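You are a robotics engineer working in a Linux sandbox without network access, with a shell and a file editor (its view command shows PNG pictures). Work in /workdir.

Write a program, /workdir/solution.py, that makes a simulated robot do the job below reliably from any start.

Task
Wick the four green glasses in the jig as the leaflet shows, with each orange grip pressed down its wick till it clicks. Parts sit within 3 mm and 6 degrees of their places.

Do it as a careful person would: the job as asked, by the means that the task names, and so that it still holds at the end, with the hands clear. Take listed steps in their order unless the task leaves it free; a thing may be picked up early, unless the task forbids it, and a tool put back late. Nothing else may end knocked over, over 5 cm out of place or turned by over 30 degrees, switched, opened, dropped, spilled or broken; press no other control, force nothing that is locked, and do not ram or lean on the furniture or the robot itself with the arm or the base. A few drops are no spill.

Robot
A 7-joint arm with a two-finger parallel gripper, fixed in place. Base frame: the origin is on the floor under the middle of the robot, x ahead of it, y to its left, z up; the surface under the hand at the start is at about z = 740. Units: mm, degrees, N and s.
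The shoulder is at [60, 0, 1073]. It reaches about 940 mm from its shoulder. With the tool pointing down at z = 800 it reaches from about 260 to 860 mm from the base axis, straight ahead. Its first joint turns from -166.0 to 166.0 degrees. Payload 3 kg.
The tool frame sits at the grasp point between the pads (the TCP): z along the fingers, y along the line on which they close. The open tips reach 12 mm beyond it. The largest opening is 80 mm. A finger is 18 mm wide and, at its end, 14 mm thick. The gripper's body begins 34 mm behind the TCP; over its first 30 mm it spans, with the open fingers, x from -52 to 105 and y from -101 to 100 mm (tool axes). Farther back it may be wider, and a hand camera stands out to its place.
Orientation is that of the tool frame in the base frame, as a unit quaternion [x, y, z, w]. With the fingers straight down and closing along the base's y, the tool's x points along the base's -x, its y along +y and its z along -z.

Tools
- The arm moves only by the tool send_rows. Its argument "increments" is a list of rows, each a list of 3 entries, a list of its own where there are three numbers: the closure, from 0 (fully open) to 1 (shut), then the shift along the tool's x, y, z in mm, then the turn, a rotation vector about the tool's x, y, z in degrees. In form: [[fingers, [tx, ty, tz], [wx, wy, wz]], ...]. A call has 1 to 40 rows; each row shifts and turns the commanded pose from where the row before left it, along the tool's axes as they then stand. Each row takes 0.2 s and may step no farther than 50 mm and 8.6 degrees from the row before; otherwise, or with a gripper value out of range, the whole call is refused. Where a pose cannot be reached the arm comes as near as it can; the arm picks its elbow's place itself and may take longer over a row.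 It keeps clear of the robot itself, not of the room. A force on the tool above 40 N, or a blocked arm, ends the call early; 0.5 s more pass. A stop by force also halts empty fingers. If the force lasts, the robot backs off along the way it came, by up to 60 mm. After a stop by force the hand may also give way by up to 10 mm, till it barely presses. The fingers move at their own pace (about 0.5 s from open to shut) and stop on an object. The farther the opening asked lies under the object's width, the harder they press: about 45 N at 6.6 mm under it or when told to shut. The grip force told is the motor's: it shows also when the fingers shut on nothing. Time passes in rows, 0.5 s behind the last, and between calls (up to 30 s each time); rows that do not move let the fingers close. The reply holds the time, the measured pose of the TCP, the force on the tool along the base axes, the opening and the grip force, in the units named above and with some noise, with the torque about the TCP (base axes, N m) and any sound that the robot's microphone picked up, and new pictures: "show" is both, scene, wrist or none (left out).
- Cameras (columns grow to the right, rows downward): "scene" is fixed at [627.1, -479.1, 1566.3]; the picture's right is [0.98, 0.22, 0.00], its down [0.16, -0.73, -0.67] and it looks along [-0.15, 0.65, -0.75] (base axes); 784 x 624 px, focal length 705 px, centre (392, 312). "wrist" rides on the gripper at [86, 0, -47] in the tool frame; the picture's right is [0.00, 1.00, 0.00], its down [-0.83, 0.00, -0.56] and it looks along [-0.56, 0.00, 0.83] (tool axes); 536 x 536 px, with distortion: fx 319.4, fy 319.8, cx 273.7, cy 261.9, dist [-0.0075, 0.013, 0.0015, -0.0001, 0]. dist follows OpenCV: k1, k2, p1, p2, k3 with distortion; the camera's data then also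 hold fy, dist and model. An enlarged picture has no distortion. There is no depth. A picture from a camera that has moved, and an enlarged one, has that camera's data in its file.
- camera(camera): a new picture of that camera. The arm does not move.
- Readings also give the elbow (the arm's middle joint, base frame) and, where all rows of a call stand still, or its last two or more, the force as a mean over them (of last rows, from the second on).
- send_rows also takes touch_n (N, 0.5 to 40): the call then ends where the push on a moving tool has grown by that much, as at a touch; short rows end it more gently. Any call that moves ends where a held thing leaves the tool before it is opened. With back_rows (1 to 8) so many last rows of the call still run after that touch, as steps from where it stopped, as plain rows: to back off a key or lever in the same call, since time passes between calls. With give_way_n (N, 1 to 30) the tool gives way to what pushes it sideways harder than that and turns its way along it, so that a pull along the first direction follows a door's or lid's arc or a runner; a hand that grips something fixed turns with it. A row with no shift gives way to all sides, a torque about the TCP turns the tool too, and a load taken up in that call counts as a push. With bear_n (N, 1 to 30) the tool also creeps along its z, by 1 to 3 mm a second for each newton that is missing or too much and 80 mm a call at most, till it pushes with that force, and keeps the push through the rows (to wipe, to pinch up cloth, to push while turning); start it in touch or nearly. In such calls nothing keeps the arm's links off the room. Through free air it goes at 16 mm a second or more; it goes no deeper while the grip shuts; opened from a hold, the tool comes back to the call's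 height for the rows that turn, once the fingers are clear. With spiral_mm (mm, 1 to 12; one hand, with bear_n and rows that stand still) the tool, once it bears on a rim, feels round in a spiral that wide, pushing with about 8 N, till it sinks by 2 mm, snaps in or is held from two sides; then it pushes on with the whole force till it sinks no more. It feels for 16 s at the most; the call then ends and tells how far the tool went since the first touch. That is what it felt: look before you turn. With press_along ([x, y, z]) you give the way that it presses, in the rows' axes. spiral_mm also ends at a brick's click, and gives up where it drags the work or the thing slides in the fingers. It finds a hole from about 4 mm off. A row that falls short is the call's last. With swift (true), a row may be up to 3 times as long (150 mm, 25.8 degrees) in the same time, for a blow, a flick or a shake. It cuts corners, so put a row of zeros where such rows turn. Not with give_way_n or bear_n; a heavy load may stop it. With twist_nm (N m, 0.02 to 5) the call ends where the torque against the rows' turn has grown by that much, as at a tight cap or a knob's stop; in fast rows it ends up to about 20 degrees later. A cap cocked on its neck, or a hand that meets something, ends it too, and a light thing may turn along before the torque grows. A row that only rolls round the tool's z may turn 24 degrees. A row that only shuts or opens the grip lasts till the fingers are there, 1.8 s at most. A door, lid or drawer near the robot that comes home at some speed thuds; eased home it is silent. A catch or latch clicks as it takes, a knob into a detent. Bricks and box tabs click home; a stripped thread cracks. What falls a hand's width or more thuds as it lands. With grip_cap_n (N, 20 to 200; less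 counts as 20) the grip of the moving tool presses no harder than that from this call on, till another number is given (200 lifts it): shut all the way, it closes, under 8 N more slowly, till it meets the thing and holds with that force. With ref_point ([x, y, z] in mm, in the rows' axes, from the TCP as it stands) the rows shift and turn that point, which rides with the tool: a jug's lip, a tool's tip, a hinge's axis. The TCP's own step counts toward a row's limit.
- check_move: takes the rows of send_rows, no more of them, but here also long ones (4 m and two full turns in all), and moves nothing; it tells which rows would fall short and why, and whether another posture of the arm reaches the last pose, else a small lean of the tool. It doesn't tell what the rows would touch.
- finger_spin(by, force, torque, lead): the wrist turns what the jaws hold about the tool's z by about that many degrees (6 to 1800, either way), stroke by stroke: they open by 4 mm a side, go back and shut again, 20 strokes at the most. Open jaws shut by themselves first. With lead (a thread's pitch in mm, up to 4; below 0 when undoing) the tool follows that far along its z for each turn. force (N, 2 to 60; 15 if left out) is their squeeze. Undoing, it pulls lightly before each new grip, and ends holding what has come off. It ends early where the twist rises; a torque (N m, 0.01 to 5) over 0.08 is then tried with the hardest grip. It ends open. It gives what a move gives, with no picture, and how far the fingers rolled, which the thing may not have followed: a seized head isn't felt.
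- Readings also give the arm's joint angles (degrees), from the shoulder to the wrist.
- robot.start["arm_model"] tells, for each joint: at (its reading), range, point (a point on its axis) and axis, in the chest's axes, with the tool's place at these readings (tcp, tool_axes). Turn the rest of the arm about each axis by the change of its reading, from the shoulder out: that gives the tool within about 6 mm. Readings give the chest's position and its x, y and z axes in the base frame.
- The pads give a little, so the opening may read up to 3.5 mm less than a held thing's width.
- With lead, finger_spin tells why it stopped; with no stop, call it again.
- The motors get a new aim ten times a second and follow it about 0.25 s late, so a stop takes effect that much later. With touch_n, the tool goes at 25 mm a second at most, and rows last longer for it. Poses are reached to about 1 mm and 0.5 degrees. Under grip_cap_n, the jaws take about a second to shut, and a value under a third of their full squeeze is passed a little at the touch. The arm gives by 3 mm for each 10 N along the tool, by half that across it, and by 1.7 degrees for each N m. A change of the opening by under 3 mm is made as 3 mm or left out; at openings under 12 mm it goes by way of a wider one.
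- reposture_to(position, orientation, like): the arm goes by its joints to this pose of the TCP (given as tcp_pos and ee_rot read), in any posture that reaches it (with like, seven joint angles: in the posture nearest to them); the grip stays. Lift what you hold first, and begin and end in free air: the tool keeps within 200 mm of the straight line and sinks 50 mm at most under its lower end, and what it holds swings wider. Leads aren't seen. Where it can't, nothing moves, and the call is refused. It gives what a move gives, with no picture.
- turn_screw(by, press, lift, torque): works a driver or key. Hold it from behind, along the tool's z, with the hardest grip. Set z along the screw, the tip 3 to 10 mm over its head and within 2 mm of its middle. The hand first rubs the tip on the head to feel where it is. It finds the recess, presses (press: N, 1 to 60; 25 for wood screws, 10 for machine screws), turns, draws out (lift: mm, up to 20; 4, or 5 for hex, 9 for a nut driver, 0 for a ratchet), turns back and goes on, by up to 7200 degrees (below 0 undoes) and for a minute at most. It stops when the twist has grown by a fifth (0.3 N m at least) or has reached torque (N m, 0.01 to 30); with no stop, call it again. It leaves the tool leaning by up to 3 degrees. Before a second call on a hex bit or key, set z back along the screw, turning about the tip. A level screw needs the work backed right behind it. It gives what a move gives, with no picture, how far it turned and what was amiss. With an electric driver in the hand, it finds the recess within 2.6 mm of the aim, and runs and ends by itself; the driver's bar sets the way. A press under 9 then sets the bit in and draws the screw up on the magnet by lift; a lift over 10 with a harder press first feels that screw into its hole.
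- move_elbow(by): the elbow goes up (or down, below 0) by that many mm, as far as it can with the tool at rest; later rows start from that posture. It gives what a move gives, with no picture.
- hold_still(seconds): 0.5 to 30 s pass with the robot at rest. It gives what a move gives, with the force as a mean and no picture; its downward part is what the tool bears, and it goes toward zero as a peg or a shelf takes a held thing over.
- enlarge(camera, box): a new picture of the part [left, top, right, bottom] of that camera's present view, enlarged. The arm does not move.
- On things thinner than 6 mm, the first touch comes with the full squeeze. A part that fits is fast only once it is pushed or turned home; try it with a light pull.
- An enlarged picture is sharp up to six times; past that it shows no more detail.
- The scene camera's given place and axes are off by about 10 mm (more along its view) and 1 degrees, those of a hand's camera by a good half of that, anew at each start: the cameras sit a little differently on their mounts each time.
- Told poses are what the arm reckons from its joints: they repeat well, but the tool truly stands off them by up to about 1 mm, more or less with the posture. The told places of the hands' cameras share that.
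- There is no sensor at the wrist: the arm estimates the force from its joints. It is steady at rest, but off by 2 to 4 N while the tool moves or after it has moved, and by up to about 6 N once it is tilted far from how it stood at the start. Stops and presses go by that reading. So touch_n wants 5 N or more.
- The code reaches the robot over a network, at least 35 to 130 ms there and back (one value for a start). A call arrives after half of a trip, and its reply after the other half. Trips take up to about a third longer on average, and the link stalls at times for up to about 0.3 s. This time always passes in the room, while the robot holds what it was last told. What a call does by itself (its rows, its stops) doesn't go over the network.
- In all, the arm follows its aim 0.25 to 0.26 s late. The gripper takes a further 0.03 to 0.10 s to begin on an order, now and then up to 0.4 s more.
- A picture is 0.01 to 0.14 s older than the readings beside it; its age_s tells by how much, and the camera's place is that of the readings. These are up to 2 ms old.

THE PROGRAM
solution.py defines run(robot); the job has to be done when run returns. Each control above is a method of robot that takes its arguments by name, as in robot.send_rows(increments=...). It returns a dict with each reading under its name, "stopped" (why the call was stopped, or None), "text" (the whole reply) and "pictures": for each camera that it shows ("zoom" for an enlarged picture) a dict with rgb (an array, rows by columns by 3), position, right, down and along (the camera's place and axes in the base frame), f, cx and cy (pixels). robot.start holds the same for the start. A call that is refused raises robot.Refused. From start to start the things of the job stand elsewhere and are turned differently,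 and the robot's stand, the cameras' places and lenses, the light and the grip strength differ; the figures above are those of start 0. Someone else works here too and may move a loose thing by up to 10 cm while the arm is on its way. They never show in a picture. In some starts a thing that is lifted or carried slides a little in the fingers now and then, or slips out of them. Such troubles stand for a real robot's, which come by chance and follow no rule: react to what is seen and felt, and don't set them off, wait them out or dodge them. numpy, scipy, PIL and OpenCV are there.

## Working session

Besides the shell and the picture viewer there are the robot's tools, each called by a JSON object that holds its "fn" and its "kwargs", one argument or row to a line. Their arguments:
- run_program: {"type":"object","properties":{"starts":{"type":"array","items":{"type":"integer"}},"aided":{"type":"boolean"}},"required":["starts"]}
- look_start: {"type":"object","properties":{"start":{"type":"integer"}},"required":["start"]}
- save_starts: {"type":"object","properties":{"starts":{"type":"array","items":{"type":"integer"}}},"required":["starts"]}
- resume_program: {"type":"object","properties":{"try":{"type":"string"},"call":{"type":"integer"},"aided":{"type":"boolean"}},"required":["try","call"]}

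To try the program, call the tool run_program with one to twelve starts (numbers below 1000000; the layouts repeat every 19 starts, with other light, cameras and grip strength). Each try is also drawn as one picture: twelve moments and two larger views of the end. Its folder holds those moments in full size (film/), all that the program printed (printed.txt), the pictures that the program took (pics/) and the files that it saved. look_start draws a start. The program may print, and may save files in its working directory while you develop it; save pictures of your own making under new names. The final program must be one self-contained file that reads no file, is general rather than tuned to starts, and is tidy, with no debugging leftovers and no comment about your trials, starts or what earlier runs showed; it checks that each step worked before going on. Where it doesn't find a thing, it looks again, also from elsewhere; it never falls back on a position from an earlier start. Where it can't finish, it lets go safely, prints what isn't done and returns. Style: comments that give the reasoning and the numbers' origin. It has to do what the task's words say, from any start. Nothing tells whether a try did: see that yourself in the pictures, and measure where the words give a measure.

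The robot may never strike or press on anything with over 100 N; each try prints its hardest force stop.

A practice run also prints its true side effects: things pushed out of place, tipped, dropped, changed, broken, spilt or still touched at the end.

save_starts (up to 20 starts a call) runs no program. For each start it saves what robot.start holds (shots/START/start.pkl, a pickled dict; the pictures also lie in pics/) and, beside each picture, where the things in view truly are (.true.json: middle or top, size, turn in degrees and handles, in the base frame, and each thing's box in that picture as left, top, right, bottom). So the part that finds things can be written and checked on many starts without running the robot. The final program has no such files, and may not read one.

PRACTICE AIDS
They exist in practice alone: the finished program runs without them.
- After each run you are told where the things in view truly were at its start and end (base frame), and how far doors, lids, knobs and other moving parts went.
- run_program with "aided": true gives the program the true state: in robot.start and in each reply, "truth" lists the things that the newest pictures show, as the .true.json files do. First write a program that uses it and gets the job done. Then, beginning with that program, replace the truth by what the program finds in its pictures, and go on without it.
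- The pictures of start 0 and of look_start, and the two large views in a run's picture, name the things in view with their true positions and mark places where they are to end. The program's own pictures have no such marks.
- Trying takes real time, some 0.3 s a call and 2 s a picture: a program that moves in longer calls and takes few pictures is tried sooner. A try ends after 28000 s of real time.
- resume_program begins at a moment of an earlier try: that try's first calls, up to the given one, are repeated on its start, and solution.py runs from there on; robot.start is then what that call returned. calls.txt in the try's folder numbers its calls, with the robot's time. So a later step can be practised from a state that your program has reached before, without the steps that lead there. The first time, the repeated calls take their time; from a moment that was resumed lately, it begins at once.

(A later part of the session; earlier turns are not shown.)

```bash
cd /workdir && cat src/20_view.py src/25_fit.py src/30_arm.py
```

```text
# ---------------------------------------------------------------- pictures

class View:
    """An enlarged (so undistorted) hand-camera picture and the place it was taken from."""

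    def __init__(self, picture, eye, opening):
        self.rgb, self.eye_unit, self.opening = picture['rgb'], eye, opening
        self.f = float(picture['f'])
        # The told centre counts from the picture's corner; arrays count from the first pixel's middle.
        self.centre = np.array([picture['cx'], picture['cy']], float) - .5
        self.told = camera_pose(picture)
        self.tool = self.told @ inv(eye.told_mount)
        self.update()

    def update(self):
        """Take over the camera's latest calibration."""
        self.pose = self.told @ self.eye_unit.fix
        self.eye = self.pose[:3, 3]
        self.smooth = cv2.GaussianBlur(self.rgb.astype(np.float32), (0, 0), .8)
        log = np.log(self.smooth + 4) - np.log(self.eye_unit.grey + 4).astype(np.float32)
        self.tones = (log[..., 0] - log[..., 1], log[..., 2] - log[..., 1], log[..., 1])
        self.maps = {}

    def rated(self, measure):
        """The picture under one of a kind's measures."""
        if measure not in self.maps:
            self.maps[measure] = measure(*self.tones).astype(np.float32)
        return self.maps[measure]

    def scale(self, points):
        """Millimetres per pixel at these points."""
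        return np.maximum((np.asarray(points, float) - self.eye) @ self.pose[:3, 2], 1.) / self.f

    def pixels(self, points):
        c = (np.asarray(points, float) - self.eye) @ self.pose[:3, :3]
        return self.centre + self.f * c[..., :2] / np.maximum(c[..., 2:], 1.)

    def rays(self, pixels):
        d = (np.asarray(pixels, float) - self.centre) / self.f
        return np.concatenate([d, np.ones_like(d[..., :1])], -1) @ self.pose[:3, :3].T

    def sees(self, points, blockers=(), border=2.):
        """Which points lie in the picture, hidden neither by the fingers nor by a blocker's box."""
        points = np.asarray(points, float)
        px = self.pixels(points)
        seen = ((px >= border) & (px <= np.array(self.rgb.shape[1::-1]) - 1 - border)).all(-1)
        fingers = finger_boxes(self.opening) + np.array([[-1.], [1.]]) * .7
        seen[seen] = in_sight(self.eye, points[seen], [(self.tool, np.vstack([fingers, BODY_BOXES[:1]])), *blockers])
        return seen


def in_sight(eye, points, blockers):
    """Which points no box hides from the eye. A blocker is a pose and its boxes."""
    free = np.ones(len(points), bool)
    for T, boxes in blockers:
        start, way = apply(inv(T), eye), (points - eye) @ T[:3, :3]
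        way[way == 0] = 1e-9
        for low, high in boxes:
            a, b = (low - start) / way, (high - start) / way
            enter, leave = np.minimum(a, b).max(-1), np.maximum(a, b).min(-1)
            free &= ~((enter < leave) & (enter < 1) & (leave > 0))
    return free


def camera_pose(picture):
    u, _, vt = np.linalg.svd(np.array([picture['right'], picture['down'], picture['along']], float).T)
    return pose(picture['position'], u @ vt)


def sample(image, pixels):
    pixels = np.asarray(pixels, np.float32)
    return cv2.remap(image, pixels[..., 0], pixels[..., 1], cv2.INTER_LINEAR, borderMode=cv2.BORDER_REPLICATE)


def calibrate(views):
    """How the hand camera truly sits against its told place, and the scene points that tell it.

    Rays to the same detail from two poses have to meet. The unknowns are the mount's six errors and,
    held near zero, each view's own six (the arm's reckoning: about 0.3 mm and 0.04 degrees).
    """
    sift = cv2.SIFT_create(1500, contrastThreshold=.015)
    found = []
    for view in views:
        keys, marks = sift.detectAndCompute(cv2.cvtColor(view.rgb, cv2.COLOR_RGB2GRAY), None)
        # OpenCV's SIFT reports places a quarter of a pixel too far right and down.
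        d = (np.array([key.pt for key in keys]).reshape(-1, 2) - .25 - view.centre) / view.f
        found.append((np.column_stack([d, np.ones(len(d))]), marks))
    rows = []
    for i, j in itertools.combinations(range(len(views)), 2):
        if min(len(found[i][0]), len(found[j][0])) > 2:
            rows += [(i, j, *found[i][0][a.queryIdx], *found[j][0][a.trainIdx])
                     for a, b in cv2.BFMatcher().knnMatch(found[i][1], found[j][1], k=2)
                     if a.distance < .7 * b.distance]
    pairs = np.array(rows).reshape(-1, 8)
    told = np.array([view.told for view in views])
    spread = np.array([8.] * 3 + [.8] * 3 + ([.3] * 3 + [.04] * 3) * len(views))

    def meet(x, pairs):
        x = x.reshape(-1, 6)
        errors = np.tile(np.eye(4), (len(x), 1, 1))
        errors[:, :3, :3], errors[:, :3, 3] = turn(x[:, 3:]), x[:, :3]
        cameras = told @ errors[0] @ errors[1:]
        A, B = cameras[pairs[:, 0].astype(int)], cameras[pairs[:, 1].astype(int)]
        a = np.einsum('nij,nj->ni', A[:, :3, :3], pairs[:, 2:5])
        b = np.einsum('nij,nj->ni', B[:, :3, :3], pairs[:, 5:8])
        base, normal = B[:, :3, 3] - A[:, :3, 3], np.cross(a, b)
        square = (normal ** 2).sum(1) + 1e-12
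        far_a = (np.cross(base, b) * normal).sum(1) / square
        far_b = (np.cross(base, a) * normal).sum(1) / square
        miss = (normal * base).sum(1) / np.sqrt(square) * views[0].f / (np.hypot(far_a, far_b) + 1e-6)
        return miss, np.minimum(far_a, far_b), A[:, :3, 3] + a * far_a[:, None]

    x, good = np.zeros(len(spread)), pairs
    for limit, usual in ((18, 2.), (2, .3), (1, .25)):          # pixels
        miss, far, _ = meet(x, pairs)
        good = pairs[(abs(miss) < limit) & (far > 120) & (far < 2000)]
        if len(good) < 150:
            return None

        def cost(x):
            e = meet(x, good)[0] / usual
            return np.concatenate([np.sign(e) * np.sqrt(np.log1p(e * e)), x / spread])
        x = least_squares(cost, x, x_scale=spread, max_nfev=15).x
    miss, _, points = meet(x, good)
    return pose(x[:3], turn(x[3:6])), points[abs(miss) < .5]
# ---------------------------------------------------------------- fitting a thing's outline to pictures

def outline(kind, T, view, count=90):
    """Points on the silhouette and on the holes' rims: place, outward direction in the picture, is a hole."""
    hulls = []
    for piece in kind.pieces:
        world = apply(T, piece)
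        px = view.pixels(world)
        order = cv2.convexHull(px.astype(np.float32), returnPoints=False)[:, 0]
        hulls.append((world[order], px[order]))
    sides = [np.roll(px, -1, 0) - px for _, px in hulls]
    lengths = [np.linalg.norm(side, axis=1) + 1e-9 for side in sides]
    normals = [np.stack([side[:, 1], -side[:, 0]], 1) / n[:, None] for side, n in zip(sides, lengths)]
    gap = max(sum(n.sum() for n in lengths) / count, 1.5)
    points, outward = [], []
    for k, (world, px) in enumerate(hulls):
        ends = np.cumsum(lengths[k])
        at = np.arange(gap / 2, ends[-1], gap)
        i = np.searchsorted(ends, at)
        share = 1 - (ends[i] - at) / lengths[k][i]
        p = world[i] + (np.roll(world, -1, 0) - world)[i] * share[:, None]
        free = np.ones(len(p), bool)
        for m, (_, other) in enumerate(hulls):
            if m != k:
                beyond = (view.pixels(p) + normals[k][i])[:, None] - other
                free &= (beyond * normals[m]).sum(-1).max(1) > 0
        points.append(p[free])
        outward.append(normals[k][i][free])
    solid = sum(map(len, points))
    for centre, radius, side in kind.holes:
        facing = side * T[:3, 2] @ unit(view.eye - apply(T, centre))
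        if facing > .25 and radius / view.scale(apply(T, centre)) > 4:
            p = apply(T, ring(radius, 0, 20) + centre)
            px = view.pixels(p)
            along = np.roll(px, -1, 0) - np.roll(px, 1, 0)
            n = np.stack([along[:, 1], -along[:, 0]], 1) / np.linalg.norm(along, axis=1)[:, None]
            points.append(p)
            outward.append(n * np.sign((n * (px - px.mean(0))).sum(1))[:, None])
    points = np.vstack(points)
    return points, np.vstack(outward), np.arange(len(points)) >= solid


def find_edges(kind, view, px, outward, hole, reach):
    """Along each outward line, the offset (pixels) of the likeliest edge and the trust in it (0 to 1).

    The thing's colours choose the edge; the plain colour step places it, since that has no bias.
    """
    step = max(reach / 14, .7)
    half = int(np.ceil(reach / step)) + 3
    offsets = np.arange(-half, half + 1) * step
    line = px[:, None] + outward[:, None] * offsets[:, None]
    aside = outward[:, None, ::-1] * [1, -1] * max(step / 3, .8)

    def profile(image):
        return sum(sample(image, line + k * aside) for k in (-2, -1, 0, 1, 2)) / 5
    colour = profile(view.smooth)
    like = np.array([profile(view.rated(measure)) for measure in (kind.looks, kind.also) if measure])
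    like[:, hole] = -np.log(colour[hole].sum(-1) + 12) / .3          # holes are darker than their rims
    sense = np.clip(like[..., :-6] - like[..., 6:], 0, 1).max(0)
    change = np.linalg.norm(colour[:, 2:] - colour[:, :-2], axis=-1)
    before, here, after = change[:, 1:-3], change[:, 2:-2], change[:, 3:-1]
    trust = sense * ramp(here / (colour[:, 3:-3].mean(-1) + 30), .015, .08) * ((here >= before) & (here > after))
    score = trust * here ** .3 * np.exp(-.7 * (offsets[3:-3] / reach) ** 2)
    best = np.arange(len(px)), score.argmax(1)
    bend = np.minimum(before[best] - 2 * here[best] + after[best], -1e-6)
    fine = np.clip((before[best] - after[best]) / (2 * bend), -.5, .5)
    return offsets[3:-3][best[1]] + fine * step, trust[best]


class Fit:
    """A pose and the share of the visible outline that has an edge where the pose puts it."""

    def __init__(self, T, support, shares, seen):
        self.T, self.support, self.shares, self.seen = T, support, shares, seen


def slide(kind, guess, views, span, blockers=(), axes=np.eye(3)[:2]):
    """The guess shifted along two axes, by up to span, to where its outline best parts the kind's look
    from the background; and how well (-1 to 1). It brings a rough guess within the reach of fit()."""
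    grid = np.linspace(-span, span, 15)
    shifts = np.stack(np.meshgrid(grid, grid), -1).reshape(-1, 2) @ axes
    total, count = np.zeros(len(shifts)), 20
    for view in views:
        p, outward, hole = outline(kind, guess, view)
        use = view.sees(p, blockers) & ~hole
        if use.any():
            px = view.pixels(p[use] + shifts[:, None])
            across = outward[use] * np.maximum(span / 7 / view.scale(p[use]), 1.5)[:, None]
            image = view.rated(kind.looks)
            total += np.clip(sample(image, px - across) - sample(image, px + across), -1, 1).sum(1)
            count += use.sum()
    score = total / count - .02 * np.linalg.norm(shifts, axis=1) / span
    return shifted(guess, shifts[score.argmax()]), float(score.max())


def fit(kind, guess, views, reach, spread, blockers=(), axes=np.eye(3), pivot=None):
    """Move a thing from the guess until its outline lies on the edges in all views.

    reach is how far (mm) an edge is looked for at first; spread is how far the guess may be off in shift
    (mm) and turn (degrees) along the given axes, turning about the pivot (its middle if left out).
    """
    x, spread = np.zeros(6), np.asarray(spread, float)
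    pivot = apply(guess, kind.middle) if pivot is None else pivot

    def moved(x):
        R = turn(axes @ x[3:])
        return pose(pivot + axes @ x[:3] - R @ pivot, R) @ guess

    def measure(T, view, reach):
        p, outward, hole = outline(kind, T, view)
        use = view.sees(p, blockers)
        if use.sum() < 6:
            return None
        p, outward, hole = p[use], outward[use], hole[use]
        scale = view.scale(p)
        offset, trust = find_edges(kind, view, view.pixels(p), outward, hole, max(reach / scale.mean(), 3))
        # An edge is good to a pixel, and the camera's place to 0.2 mm.
        return p, outward, offset * scale, trust, np.hypot(scale, .2), use.mean()

    reaches = [reach] + [r for r in reach * .7 ** np.arange(12) if r > .7] + [.7, .7]
    for r in reaches:
        T = moved(x)
        rows, gaps, weights, limits = [], [], [], []
        for view in views:
            m = measure(T, view, r)
            if m is None:
                continue
            p, outward, gap, trust, grain, _ = m
            ray = (p - view.eye) @ view.pose[:3, :3]
            n = np.column_stack([outward, -(outward * ray[:, :2]).sum(1) / ray[:, 2]]) @ view.pose[:3, :3].T
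            lever = np.cross(p - pivot - axes @ x[:3], n) * np.pi / 180
            rows.append(np.hstack([n @ axes, lever @ axes]))
            gaps.append(gap)
            # Neighbouring edge points err alike, so about every fourth counts.
            weights.append(trust / np.maximum(grain, r / 8) ** 2 / 4)
            limits.append(np.maximum(grain, r / 3))
        if not rows:
            return Fit(guess, 0., [0.] * len(views), 0.)
        J, gap, weight, limit = np.vstack(rows), *map(np.concatenate, (gaps, weights, limits))
        dx = np.zeros(6)
        for _ in range(4):
            w = weight / (1 + ((gap - J @ dx) / limit) ** 2) ** 2
            dx = np.linalg.solve((J.T * w) @ J + np.diag(spread ** -2), (J.T * w) @ gap - x / spread ** 2)
        x = x + dx
    T = moved(x)
    shares, seen = [], []
    for view in views:
        m = measure(T, view, .7)
        shares.append(0. if m is None else float((ramp(m[3], .1, .4) * ramp(abs(m[2]) / m[4], 2.5, 1.2)).mean()))
        seen.append(0. if m is None else m[5])
    return Fit(T, float(np.dot(shares, seen) / max(sum(seen), 1e-6)), shares, float(sum(seen)))


class Chart:
    """A grid laid level over the work, on which views are combined as if seen from straight above."""

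    def __init__(self, frame, low, high, cell):
        self.frame, self.cell = frame, cell
        x, y = np.meshgrid(np.arange(low[0], high[0], cell), np.arange(low[1], high[1], cell))
        self.points = apply(frame, np.stack([x, y, np.zeros_like(x)], -1))

    def gather(self, views, measure, z, blockers=()):
        """The measure's mean over the views that see each cell at height z, and how many do."""
        points = self.points.copy()
        points[..., 2] = z
        total, count = np.zeros(points.shape[:2], np.float32), np.zeros(points.shape[:2], np.float32)
        for view in views:
            seen = view.sees(points, blockers)
            total += sample(view.rated(measure), view.pixels(points)) * seen
            count += seen
        return total / np.maximum(count, 1), count

    def match(self, values, seen, length, width, margin, round_=False):
        """For each cell: the best contrast of such a patch against the margin round it, and its heading."""
        n = int((np.hypot(length, width) / 2 + margin * 1.5) / self.cell) + 2
        x, y = np.meshgrid(*[np.arange(-n, n + 1) * self.cell] * 2)
        seen = (seen > 0).astype(np.float32)
        best, angles = np.full(values.shape, -1., np.float32), np.zeros(values.shape)
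        for angle in [0] if round_ else np.arange(0, 180, min(15., np.degrees(width / length) / 3, 1500 / length)):
            c, s, _ = level(angle)
            out = (np.hypot(x, y) - length / 2 if round_ else
                   np.maximum(abs(x * c + y * s) - length / 2, abs(y * c - x * s) - width / 2))
            means = []
            for area in ((out < 0) & (out > -20), (out > self.cell) & (out < self.cell + margin)):
                kernel = (area / area.sum()).astype(np.float32)
                share = cv2.filter2D(seen, -1, kernel, borderType=cv2.BORDER_CONSTANT)
                total = cv2.filter2D(values * seen, -1, kernel, borderType=cv2.BORDER_CONSTANT)
                means.append((total / np.maximum(share, .05), share))
            score = (means[0][0] - means[1][0]) * ramp(means[0][1], .2, .9) * ramp(means[1][1], .1, .4)
            angles[score > best] = angle + heading(self.frame[:3, 0])
            best = np.maximum(best, score)
        return best, angles

    def peaks(self, score, angles, least, apart, most):
        """The best cells, at least so far apart: (place, heading, score)."""
        score, found = score.copy(), []
        while len(found) < most and score.max() > least:
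            at = np.unravel_index(score.argmax(), score.shape)
            found.append((self.points[at].copy(), angles[at], float(score[at])))
            score[np.linalg.norm(self.points - self.points[at], axis=-1) < apart] = -1
        return found
# ---------------------------------------------------------------- arm and eye

class Trouble(Exception):
    """A step did not work out; the caller looks again and tries anew."""


class Arm:
    """Sends absolute poses through the robot's relative rows."""

    def __init__(self, robot):
        self.robot = robot
        self.clicks = 0
        self.note(robot.start)
        self.aim = self.tool.copy()          # what the robot is taken to be aiming at
        self.closure = float(np.clip(1 - self.width / OPEN, 0, 1))
        model = robot.start['arm_model']
        self.shoulder = np.add(robot.start['chest position'], model['point'][0])
        self.wrist_range = model['range'][6]

    def note(self, reply):
        self.reply, self.stopped = reply, reply['stopped']
        self.tool = pose(reply['tcp_pos'], Rotation.from_quat(reply['ee_rot']).as_matrix())
        self.width, self.force = reply['gripper_width'], np.array(reply['ft_force'], float)
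        self.clicks += any(sound in str(reply.get('heard')) for sound in ('snap', 'click'))

    def bearing(self, p):
        return heading(np.asarray(p) - self.shoulder)

    def wound_yaw(self, T):
        """The tool's yaw, counted so that it passes through no stop of the last joint."""
        middle = self.bearing(T[:3, 3]) - np.mean(self.wrist_range)
        return middle + wrap(hand_angles(T[:3, :3])[0] - middle)

    def reaches(self, T, slack=0.):
        """A quick test from the arm's build; check_move has the last word.

        The wrist joint lies 207 mm behind the TCP and 88 mm aside, and at most 719 mm from the shoulder.
        """
        z = T[:3, 2]
        to_shoulder = self.shoulder - (T[:3, 3] - 207 * z)
        along = to_shoulder @ z
        span = np.hypot(np.linalg.norm(to_shoulder - along * z) - 88, along)
        last_joint = self.bearing(T[:3, 3]) - self.wound_yaw(T)
        return 190 < span < 706 + slack and self.wrist_range[0] + 20 - slack < last_joint < self.wrist_range[1] - 20 + slack

    def between(self, A, B, step, turn_step=8., eased=False):
        """Poses from A (left out) to B, on a straight line and with the wrist wound the allowed way."""
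        a, b = (np.array([self.wound_yaw(T), *hand_angles(T[:3, :3])[1:]]) for T in (A, B))
        sweep = abs(b - a)[0] + np.linalg.norm((b - a)[1:])
        n = max(int(np.ceil(max(np.linalg.norm(B[:3, 3] - A[:3, 3]) / step, sweep / turn_step))), 1)
        pace = np.array([.5] + [1.] * (n - 1) + [.5]) if eased and n > 1 else np.ones(n)
        return [pose(A[:3, 3] + s * (B[:3, 3] - A[:3, 3]), hand(*(a + s * (b - a))))
                for s in np.cumsum(pace) / pace.sum()]

    def rows(self, start, poses):
        steps = [inv(A) @ B for A, B in zip([start] + poses, poses)]
        return [[self.closure, d[:3, 3].tolist(), turn_of(d[:3, :3]).tolist()] for d in steps]

    def follow(self, poses, **options):
        """Run through the poses; says whether the arm got through without a stop."""
        for k in range(0, len(poses), 40):
            part = poses[k:k + 40]
            self.note(self.robot.send_rows(increments=self.rows(self.aim, part), **options))
            self.aim = part[-1].copy()
            if self.stopped:
                self.aim = self.tool.copy()
                return False
        return True

    def move(self, *stops, step=45., still=1, **options):
        """Go straight from stop to stop, and learn from where the arm ends how its aim is off."""
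        poses = []
        for A, B in zip((self.aim,) + stops, stops):
            if not np.allclose(A, B, atol=.01):
                # A still row at each stop keeps the lagging arm from cutting the corner.
                poses += self.between(A, B, step, eased=True) + [B]
        if not self.follow(poses + [stops[-1]] * (still - bool(poses)), **options):
            return False
        # Joint friction scatters the end by some 0.4 mm, so only a part of a small error is real.
        off = self.tool[:3, 3] - self.aim[:3, 3]
        share = 1. if np.linalg.norm(off) > 2.5 else .4
        twist = turn_of(self.tool[:3, :3] @ self.aim[:3, :3].T)
        self.aim = pose(self.aim[:3, 3] + share * off, turn(share * twist) @ self.aim[:3, :3])
        return True

    def open_to(self, opening):
        self.closure = float(np.clip(1 - opening / OPEN, 0, 1))
        self.follow([self.aim.copy()])


class Eye:
    """The hand camera."""

    def __init__(self, robot, arm):
        self.robot, self.arm = robot, arm
        self.lens = robot.start['pictures']['wrist']
        self.told_mount = inv(arm.tool) @ camera_pose(self.lens)
        self.fix = np.eye(4)
        self.grey = np.array([88., 88., 80.])       # the board's usual colour, until it is measured

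    @property
    def mount(self):
        return self.told_mount @ self.fix

    def look(self, points=None, margin=6.):
        """A picture of the whole view, or enlarged round the given points with a margin in mm."""
        size = np.array(self.lens['rgb'].shape[1::-1])
        side, low = size.min(), np.zeros(2)
        if points is not None:
            c = apply(inv(self.arm.tool @ self.mount), points)
            depth = np.maximum(c[:, 2:], 20.)
            px = np.array([self.lens['cx'], self.lens['cy']]) + self.lens['f'] * c[:, :2] / depth
            # Past six times there is no more detail.
            side = int(np.clip(np.ptp(px, axis=0).max() + 2 * margin * self.lens['f'] / depth.min(), side / 6, side))
            low = np.clip((px.min(0) + px.max(0) - side) / 2, 0, size - side)
        box = [int(low[0]), int(low[1]), int(low[0]) + int(side), int(low[1]) + int(side)]
        view = View(self.robot.enlarge(camera='wrist', box=box)['pictures']['zoom'], self, self.arm.width)
        self.arm.tool = view.tool.copy()            # finer than the readings' rounded quaternion
        return view
```

```bash
cd /workdir && cat src/40_bench.py
```

```text
# ---------------------------------------------------------------- what stands where

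TABLE_GUESS = 740.      # the task's figure; the pictures then give the true height


class Thing:
    def __init__(self, kind, T):
        self.kind, self.T = kind, T
        self.site = None          # the pocket it has been put at

    @property
    def middle(self):
        return apply(self.T, self.kind.middle)

    @property
    def tilt(self):
        return angle_between(self.T[:3, 2], UP)

    def corners(self):
        return apply(self.T, np.vstack(self.kind.pieces))

    def skin(self):
        return apply(self.T, self.kind.skin)

    def covers(self, points, margin=0.):
        """Which points lie over or under this level block."""
        local = apply(inv(self.T), points)
        return (abs(local[..., :2]) < np.array(self.kind.size[:2]) / 2 + margin).all(-1)

    def gaps(self, points):
        """How far the points are from it; below 0 inside."""
        local = apply(inv(self.T), points).reshape(-1, 3)
        if self.kind.round:
            local = np.column_stack([np.hypot(local[:, 0], local[:, 1]), np.zeros(len(local)), local[:, 2]])
        return box_gaps(local, self.kind.boxes).min(1).reshape(np.shape(points)[:-1])


def box_gaps(points, boxes):
    """Signed distances, points by boxes."""
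    d = np.maximum(boxes[:, 0] - points[:, None], points[:, None] - boxes[:, 1])
    return np.linalg.norm(np.maximum(d, 0), axis=-1) + np.minimum(d.max(-1), 0)


def find_block(kind, views, chart, floor, z_spread):
    """The board, the jig or the stand: found on the chart by its colour and size, then fitted."""
    score, angles = chart.match(*chart.gather(views, kind.stands_out, floor + kind.size[2]), *kind.size[:2], 12)
    # The table's own edge runs close beside the board's, so guesses to either side are tried too.
    fits = [fit(kind, flat([*p[:2], floor] + aside * level(yaw + 90), yaw), views, 10, [15, 15, z_spread, .05, .05, 4])
            for p, yaw, _ in chart.peaks(score, angles, .12, 40, 2) for aside in (0, -12, 12)]
    best = max(fits, key=lambda f: f.support, default=None)
    return Thing(kind, best.T) if best is not None and best.support > .45 else None


def find_leaflet(points, views, board):
    """The leaflet as a thing. It is the one steep plane full of detail near the board."""
    table = board.T[2, 3]
    points = points[(points[:, 2] > table + 25) & board.covers(points, 250)]
    if len(points) < 30:
        return None
    best = np.zeros(len(points), bool)
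    for a, b, c in points[np.random.default_rng(0).integers(len(points), size=(400, 3))]:
        normal = np.cross(b - a, c - a)
        if np.linalg.norm(normal) > 100 and abs(unit(normal)[2]) < .8:
            near = abs((points - a) @ unit(normal)) < 2.5
            best = near if near.sum() > best.sum() else best
    if best.sum() < 25:
        return None
    centre = points[best].mean(0)
    normal = np.linalg.svd(points[best] - centre, full_matrices=False)[2][2]
    normal *= np.sign(normal[2])
    along = unit(np.cross(UP, normal))
    up = np.cross(normal, along)
    foot = centre + up * (table - centre[2]) / up[2]
    # Its ends are where a strip along its white foot steps down to the table's tone, a sheet's width apart.
    u, n = np.arange(-460., 461., 2.), int(LEAFLET.size[0] / 2)
    strip = foot + u[:, None] * along + np.arange(6., 24., 4.)[:, None, None] * up
    total, count = np.zeros(len(u)), np.zeros(len(u))
    for view in views:
        seen = view.sees(strip)
        total += (sample(view.tones[2], view.pixels(strip)) * seen).sum(0)
        count += seen.sum(0)
    rise = ndimage.gaussian_filter1d(np.interp(u, u[count > 0], total[count > 0] / count[count > 0]), 1.5, order=1)
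    inside = (points[best] - foot) @ along
    allowed = (u[:-n] < np.percentile(inside, 2) + 5) & (u[n:] > np.percentile(inside, 98) - 5)
    middle = u[np.argmax(rise[:-n] - rise[n:] + allowed)] + n
    return Thing(LEAFLET, pose(foot + middle * along, np.column_stack([along, -normal, up])))


class Bench:
    """The board with all that stands on it and by it."""

    def __init__(self, board, jig, stand, leaflet):
        self.board, self.jig, self.stand, self.leaflet = board, jig, stand, leaflet
        self.parts = []

    def of(self, kind):
        return [part for part in self.parts if part.kind is kind]

    def at(self, kind, site):
        return next((part for part in self.of(kind) if part.site == site), None)

    def seat(self, kind, site):
        """Where that part belongs. Bars lie across the jig; the round parts may have any turn."""
        return self.jig.T @ flat((POCKETS[site], 0, SEATS[kind]), 90)

    def floor(self, points):
        """The height of the table, board, jig or stand under each point."""
        z = np.full(np.shape(points)[:-1], self.board.T[2, 3])
        for thing in (self.board, self.jig, self.stand):
            z[thing.covers(points)] = thing.T[2, 3] + thing.kind.size[2]
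        for site in range(len(POCKETS)):
            seat = self.seat(GLASS, site)[:3, 3]
            z[np.linalg.norm(points[..., :2] - seat[:2], axis=-1) < 27] = seat[2]
        return z

    def rested(self, kind, R, middle):
        """The pose of a part so turned, let down at that place until it meets the floor."""
        T = pose(middle - R @ kind.middle, R)
        skin = apply(T, kind.skin)
        return shifted(T, UP * (self.floor(skin) - skin[:, 2]).max())

    def others(self, *left_out):
        return [t for t in [self.jig, self.stand, self.leaflet] + self.parts if t not in left_out]

    def blockers(self, near, *left_out):
        """What may hide that place from the camera. Glass hides nothing."""
        return [(t.T, t.kind.boxes) for t in self.others(*left_out) if t.kind is not GLASS and t.gaps(near) < 160]

    def spot(self, kind, views):
        """Places that show the kind's colour in a patch of its size: (place, heading, score)."""
        length, width, height, cell = (40, 40, 20, 4.) if kind is GLASS else (*kind.size[:2], 10, 2.)
        # Parts can have dropped off the board, but the table ends 15 mm before its near edge.
        half = np.array(BOARD.size[:2]) / 2
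        chart = Chart(self.board.T, -half - (50, 15), half + (50, 80), cell)
        z = self.floor(chart.points) + height
        values, count = chart.gather(views, kind.stands_out, z, [(self.leaflet.T, LEAFLET.boxes)])
        if kind is BAR:             # the stand is of much the same wood
            count[self.stand.covers(chart.points, 5)] = 0
        chart.points[..., 2] = z
        return chart.peaks(*chart.match(values, count, length, width, width / 3, kind.round), .2, .9 * width, 12)

    def make_out(self, kind, place, yaw, views, blockers, upright_only=False):
        """The best fit of a part at about that place: upright if that fits well, else however it may rest."""
        span = 6 + kind.size[2] / 3

        def guess(R):
            T, score = slide(kind, self.rested(kind, R, place), views, span, blockers)
            return score, self.rested(kind, R, apply(T, kind.middle))

        def fitted(T, lean):
            return fit(kind, T, views, span / 3, [6, 6, 1 + lean / 2, lean, lean, 10], blockers)
        upright = turn([0, 0, yaw])
        best = fitted(guess(upright)[1], .3)
        if best.support < SURE and not upright_only:
            leans = {GLASS: (0, 22, 90), BAR: (0, 90, 180), GRIP: (0, 90, 180)}[kind]
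            turns = [turn(tilt * level(yaw + a)) @ upright for tilt in leans
                     for a in (range(0, 360, 30 if kind.round else 180) if tilt % 180 else [0])]
            guesses = sorted(map(guess, turns), key=lambda g: -g[0])[:6]
            other = max((fitted(T, 12) for _, T in guesses), key=lambda f: f.support)
            # A free fit always does a little better than a bound one.
            best = other if other.support > best.support + .06 else best
        return best


SURE, FAIR = .8, .55        # outline support: no need to look further; a thing is there
```

```bash
cd /workdir && cat src/50_plan.py
```

```text
# ---------------------------------------------------------------- grasps and ways

AMPLE = 12.      # mm of clearance; more than this is no better
LET_GO = 7.      # mm that each finger backs off to let go


class Room:
    """Tells how far the hand, and what it holds, keeps from everything else."""

    def __init__(self, bench, *left_out):
        self.bench = bench
        self.points = np.vstack([thing.skin() for thing in bench.others(*left_out)])
        self.tree = cKDTree(self.points)

    def headroom(self, points):
        """Height over the floor. Rags lie off the board's ends, heaped up to 100 mm; that is allowed for."""
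        beyond = abs(apply(inv(self.bench.board.T), points)[:, 0]) - BOARD.size[0] / 2 - 45
        return points[:, 2] - self.bench.floor(points) - np.clip(1.3 * beyond, 0, 110)

    def gap(self, T, opening, held=None):
        """The least clearance, at most AMPLE. The body's shape is less well known, so it counts as 3 mm fatter."""
        local = apply(inv(T), self.points)
        least = self.headroom(apply(T, BODY_CORNERS)).min() - 3
        for boxes, extra in ((finger_boxes(opening), 0), (BODY_BOXES, 3)):
            near = ((local > boxes[:, 0].min(0) - AMPLE - extra) & (local < boxes[:, 1].max(0) + AMPLE + extra)).all(1)
            if near.any():
                least = min(least, box_gaps(local[near], boxes).min() - extra)
        if held is not None:
            skin = apply(T @ held.in_hand, held.kind.skin)
            least = min(least, self.tree.query(skin, distance_upper_bound=AMPLE)[0].min() - 2, self.headroom(skin).min())
        return min(least, AMPLE)

    def tip_gap(self, T, width, opening):
        """How high the fingertips stay over the floor while they close, if they are up to 1 mm off."""
        x, y, z = np.meshgrid(np.linspace(-10, 10, 6), np.linspace(width / 2, opening / 2 + 15, 6), np.linspace(-6, TIP, 6))
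        tips = np.stack([x, y, z], -1).reshape(-1, 3)
        return self.headroom(apply(T, np.vstack([tips, tips * (1, -1, 1)]))).min()


BODY_CORNERS = np.vstack([corners(*box) for box in BODY_BOXES])
PAD = np.array([0., 0., 3.])       # the middle of the pads, which are 18 mm square


class Hold:
    """A way to take a part: the tool's pose in the part's own axes, and the width between the pads."""

    def __init__(self, kind, spin, pitch, along=0.):
        R = hand(spin, pitch)
        corner = 9 * (abs(R[2, 0]) + abs(R[2, 2]))       # how far the pads reach down from their middle
        # Glass and wick are taken by the top. At the seat the pads have to stay 2 mm over the glass's rim
        # with a bar, and 2 mm over the bar with a grip.
        height = {GLASS: 46., WICK: 79., BAR: BAR_STEP + 2 + corner, GRIP: 2 + corner}[kind]
        self.G = pose((along, 0, height) - R @ PAD, R)
        by_ends = kind is BAR and spin % 180 != 0
        self.width = 3. if kind is WICK else kind.size[0 if by_ends else 1]
        self.cost = abs(along) / 20 + 1.5 * by_ends
        self.key = (pitch, along, 0 if kind.round else spin % 180)       # holds with one key are set down alike


def holds(part):
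    """All holds worth trying. Round parts that lean or lie are taken with the fingers level."""
    pitches = np.arange(-90., 91., 7.5) if part.tilt < 135 else np.arange(90., 271., 7.5)
    if not part.kind.round:
        return [Hold(BAR, spin, pitch, along) for pitch in pitches for spin in (0, 90, 180, 270)
                for along in ((0, -12, 12, -24, 24) if spin % 180 == 0 else (0,))]
    spins = np.arange(0., 360., 15.) + heading(part.T[2, :3])
    return [Hold(part.kind, spin, pitch) for pitch in pitches for spin in spins]


def awkwardness(T, arm):
    """A cost for the hand's lean and the wrist's winding; endless where the arm cannot or should not go."""
    _, pitch, roll = hand_angles(T[:3, :3])
    if not (-50 < pitch < 70 and abs(roll) < 20 and arm.reaches(T)):
        return np.inf
    return (pitch / 25) ** 2 + abs(pitch) / 30 + (roll / 6) ** 2 + (wrap(hand_angles(T[:3, :3])[0] - arm.bearing(T[:3, 3])) / 200) ** 2


def tightness(gap):
    return np.inf if gap < 1.5 else 12 / gap - 12 / AMPLE


class Plan:
    """How one part is taken (pick: the tool's pose) and where it goes (goal: the part's pose)."""

    def __init__(self, part, hold, pick, opening, goal, site, cost):
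        self.part, self.hold, self.pick, self.opening = part, hold, pick, opening
        self.goal, self.site, self.cost = goal, site, cost


def take_with(part, hold, room):
    """The tool's pose, the opening and the cost of taking the part so."""
    best = None, None, np.inf
    for spare, cost in ((8, 0), (4, .8)):
        opening = min(hold.width + 2 * spare, OPEN)
        T = part.T @ hold.G
        T = shifted(T, UP * max(1 - room.tip_gap(T, hold.width, opening), 0))
        # After that lift the pads must still cover the part's middle line, and the palm must clear it.
        local = apply(inv(T), part.skin())
        between = (abs(local[:, 0]) < 8) & (local[:, 2] < TIP - 2.5) & (local[:, 2] > -5)
        if not between.any() or np.ptp(local[between, 1]) < .93 * hold.width or box_gaps(local, BODY_BOXES).min() < 5:
            continue
        cost += tightness(min(room.gap(T, opening), room.gap(T, hold.width)))
        if cost < best[2]:
            best = T, opening, cost
        if cost < .8:
            break
    return best


def best_plan(part, ends, bench, arm):
    """The easiest way to take the part and bring it to an end; None if there is none.

    ends(G) lists the ends for a hold G as (the part's pose, site, cost).
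    """
    room, best, known = Room(bench, part), None, {}
    for cost, hold in sorted(((hold.cost + awkwardness(part.T @ hold.G, arm), hold) for hold in holds(part)),
                             key=lambda pair: pair[0]):
        limit = np.inf if best is None else best.cost
        if cost >= limit:
            break
        pick, opening, more = take_with(part, hold, room)
        if cost + more >= limit:
            continue
        G = inv(part.T) @ pick
        key = hold.key + (round(float(np.linalg.norm(G[:3, 3] - hold.G[:3, 3]))),)
        if key not in known:
            known[key] = best_end(G, hold.width, ends(G), room, arm)
        tool, site, last = known[key]
        if cost + more + last < limit:
            best = Plan(part, hold, pick, opening, tool @ inv(G), site, cost + more + last)
    return best


def best_end(G, width, ends, room, arm):
    """The end that leaves the hand most at ease: the tool's pose there, the site and the cost."""
    best = None, None, np.inf
    for cost, T, site in sorted(((cost + awkwardness(goal @ G, arm), goal @ G, site) for goal, site, cost in ends),
                                key=lambda end: end[0]):
        if cost >= best[2]:
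            break
        opening = min(width + 2 * LET_GO, OPEN)
        cost += tightness(min(room.gap(T, width), room.gap(T, opening)))
        if cost < best[2] and room.tip_gap(T, width, opening) > .5:
            best = T, site, cost
    return best


def seats(kind, sites, bench):
    """Ends at these sites, with each turn that the part may have there."""
    ends = [(bench.seat(kind, site) @ flat((0, 0, 0), yaw), site, .05 * n)
            for n, site in enumerate(sites) for yaw in range(0, 360, 15 if kind.round else 180)]
    return lambda G: ends


def clearings(part, bench):
    """Ends on a free patch of the board, the more upright the better, for a part that needs a new hold."""
    kind = part.kind
    grid = Chart(bench.board.T, (-340, -110), (341, 111), 20).points.reshape(-1, 3) + UP * BOARD.size[2]
    free = np.min([thing.gaps(grid) for thing in bench.others(part)], 0)
    merit = np.minimum(free, 110) - np.linalg.norm(grid - part.middle, axis=1) / 15 - abs(np.linalg.norm(grid[:, :2], axis=1) - 560) / 8
    merit[free < 45] = -np.inf
    spots = []
    while len(spots) < 3 and np.isfinite(merit.max()):
        spots.append(grid[merit.argmax()])
        merit[np.linalg.norm(grid - spots[-1], axis=1) < 80] = -np.inf

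    def ends(G):
        found = []
        for pitch in np.arange(-30., 46., 7.5):
            R = hand(0, pitch) @ G[:3, :3].T
            tilt = angle_between(R[:, 2], UP)
            rest = 90 * round(tilt / 90)
            # Bars and grips drop flat from 20 degrees (they tip at 37 and more); the tall parts must stand true.
            if abs(tilt - rest) < (20 if kind in (BAR, GRIP) or rest else 4) and (kind.round or abs(R[2, 0]) < .1):
                for spot in spots:
                    T = shifted(bench.rested(kind, R, spot), -spot)
                    found += [(flat(spot, yaw) @ T, None, rest / 12 + abs(tilt - rest) / 8) for yaw in range(0, 360, 30)]
        return found
    return ends


def way(start, goal, room, arm, opening, held):
    """Stops that lead up, across and down to the goal, no higher than needed; None if there are none."""
    middle = (start[:3, 3] + goal[:3, 3]) / 2
    middle[:2] *= min(1, 600 / np.linalg.norm(middle[:2]))
    for z in np.arange(max(start[2, 3], goal[2, 3]), 1200, 15):
        # Straight across, or by way of a place near the robot where the hand has room to turn.
        for via in ([], [pose(middle, start[:3, :3]), pose(middle, goal[:3, :3])]):
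            stops = [pose((*T[:2, 3], z), T[:3, :3]) for T in [start, *via, goal]]
            poses = stops[:1] + [T for A, B in zip(stops, stops[1:]) for T in arm.between(A, B, 15, 7)]
            if all(arm.reaches(T, 8) for T in poses) and all(room.gap(T, opening, held) >= AMPLE - 2 for T in poses):
                return stops + [goal]
    return None
```

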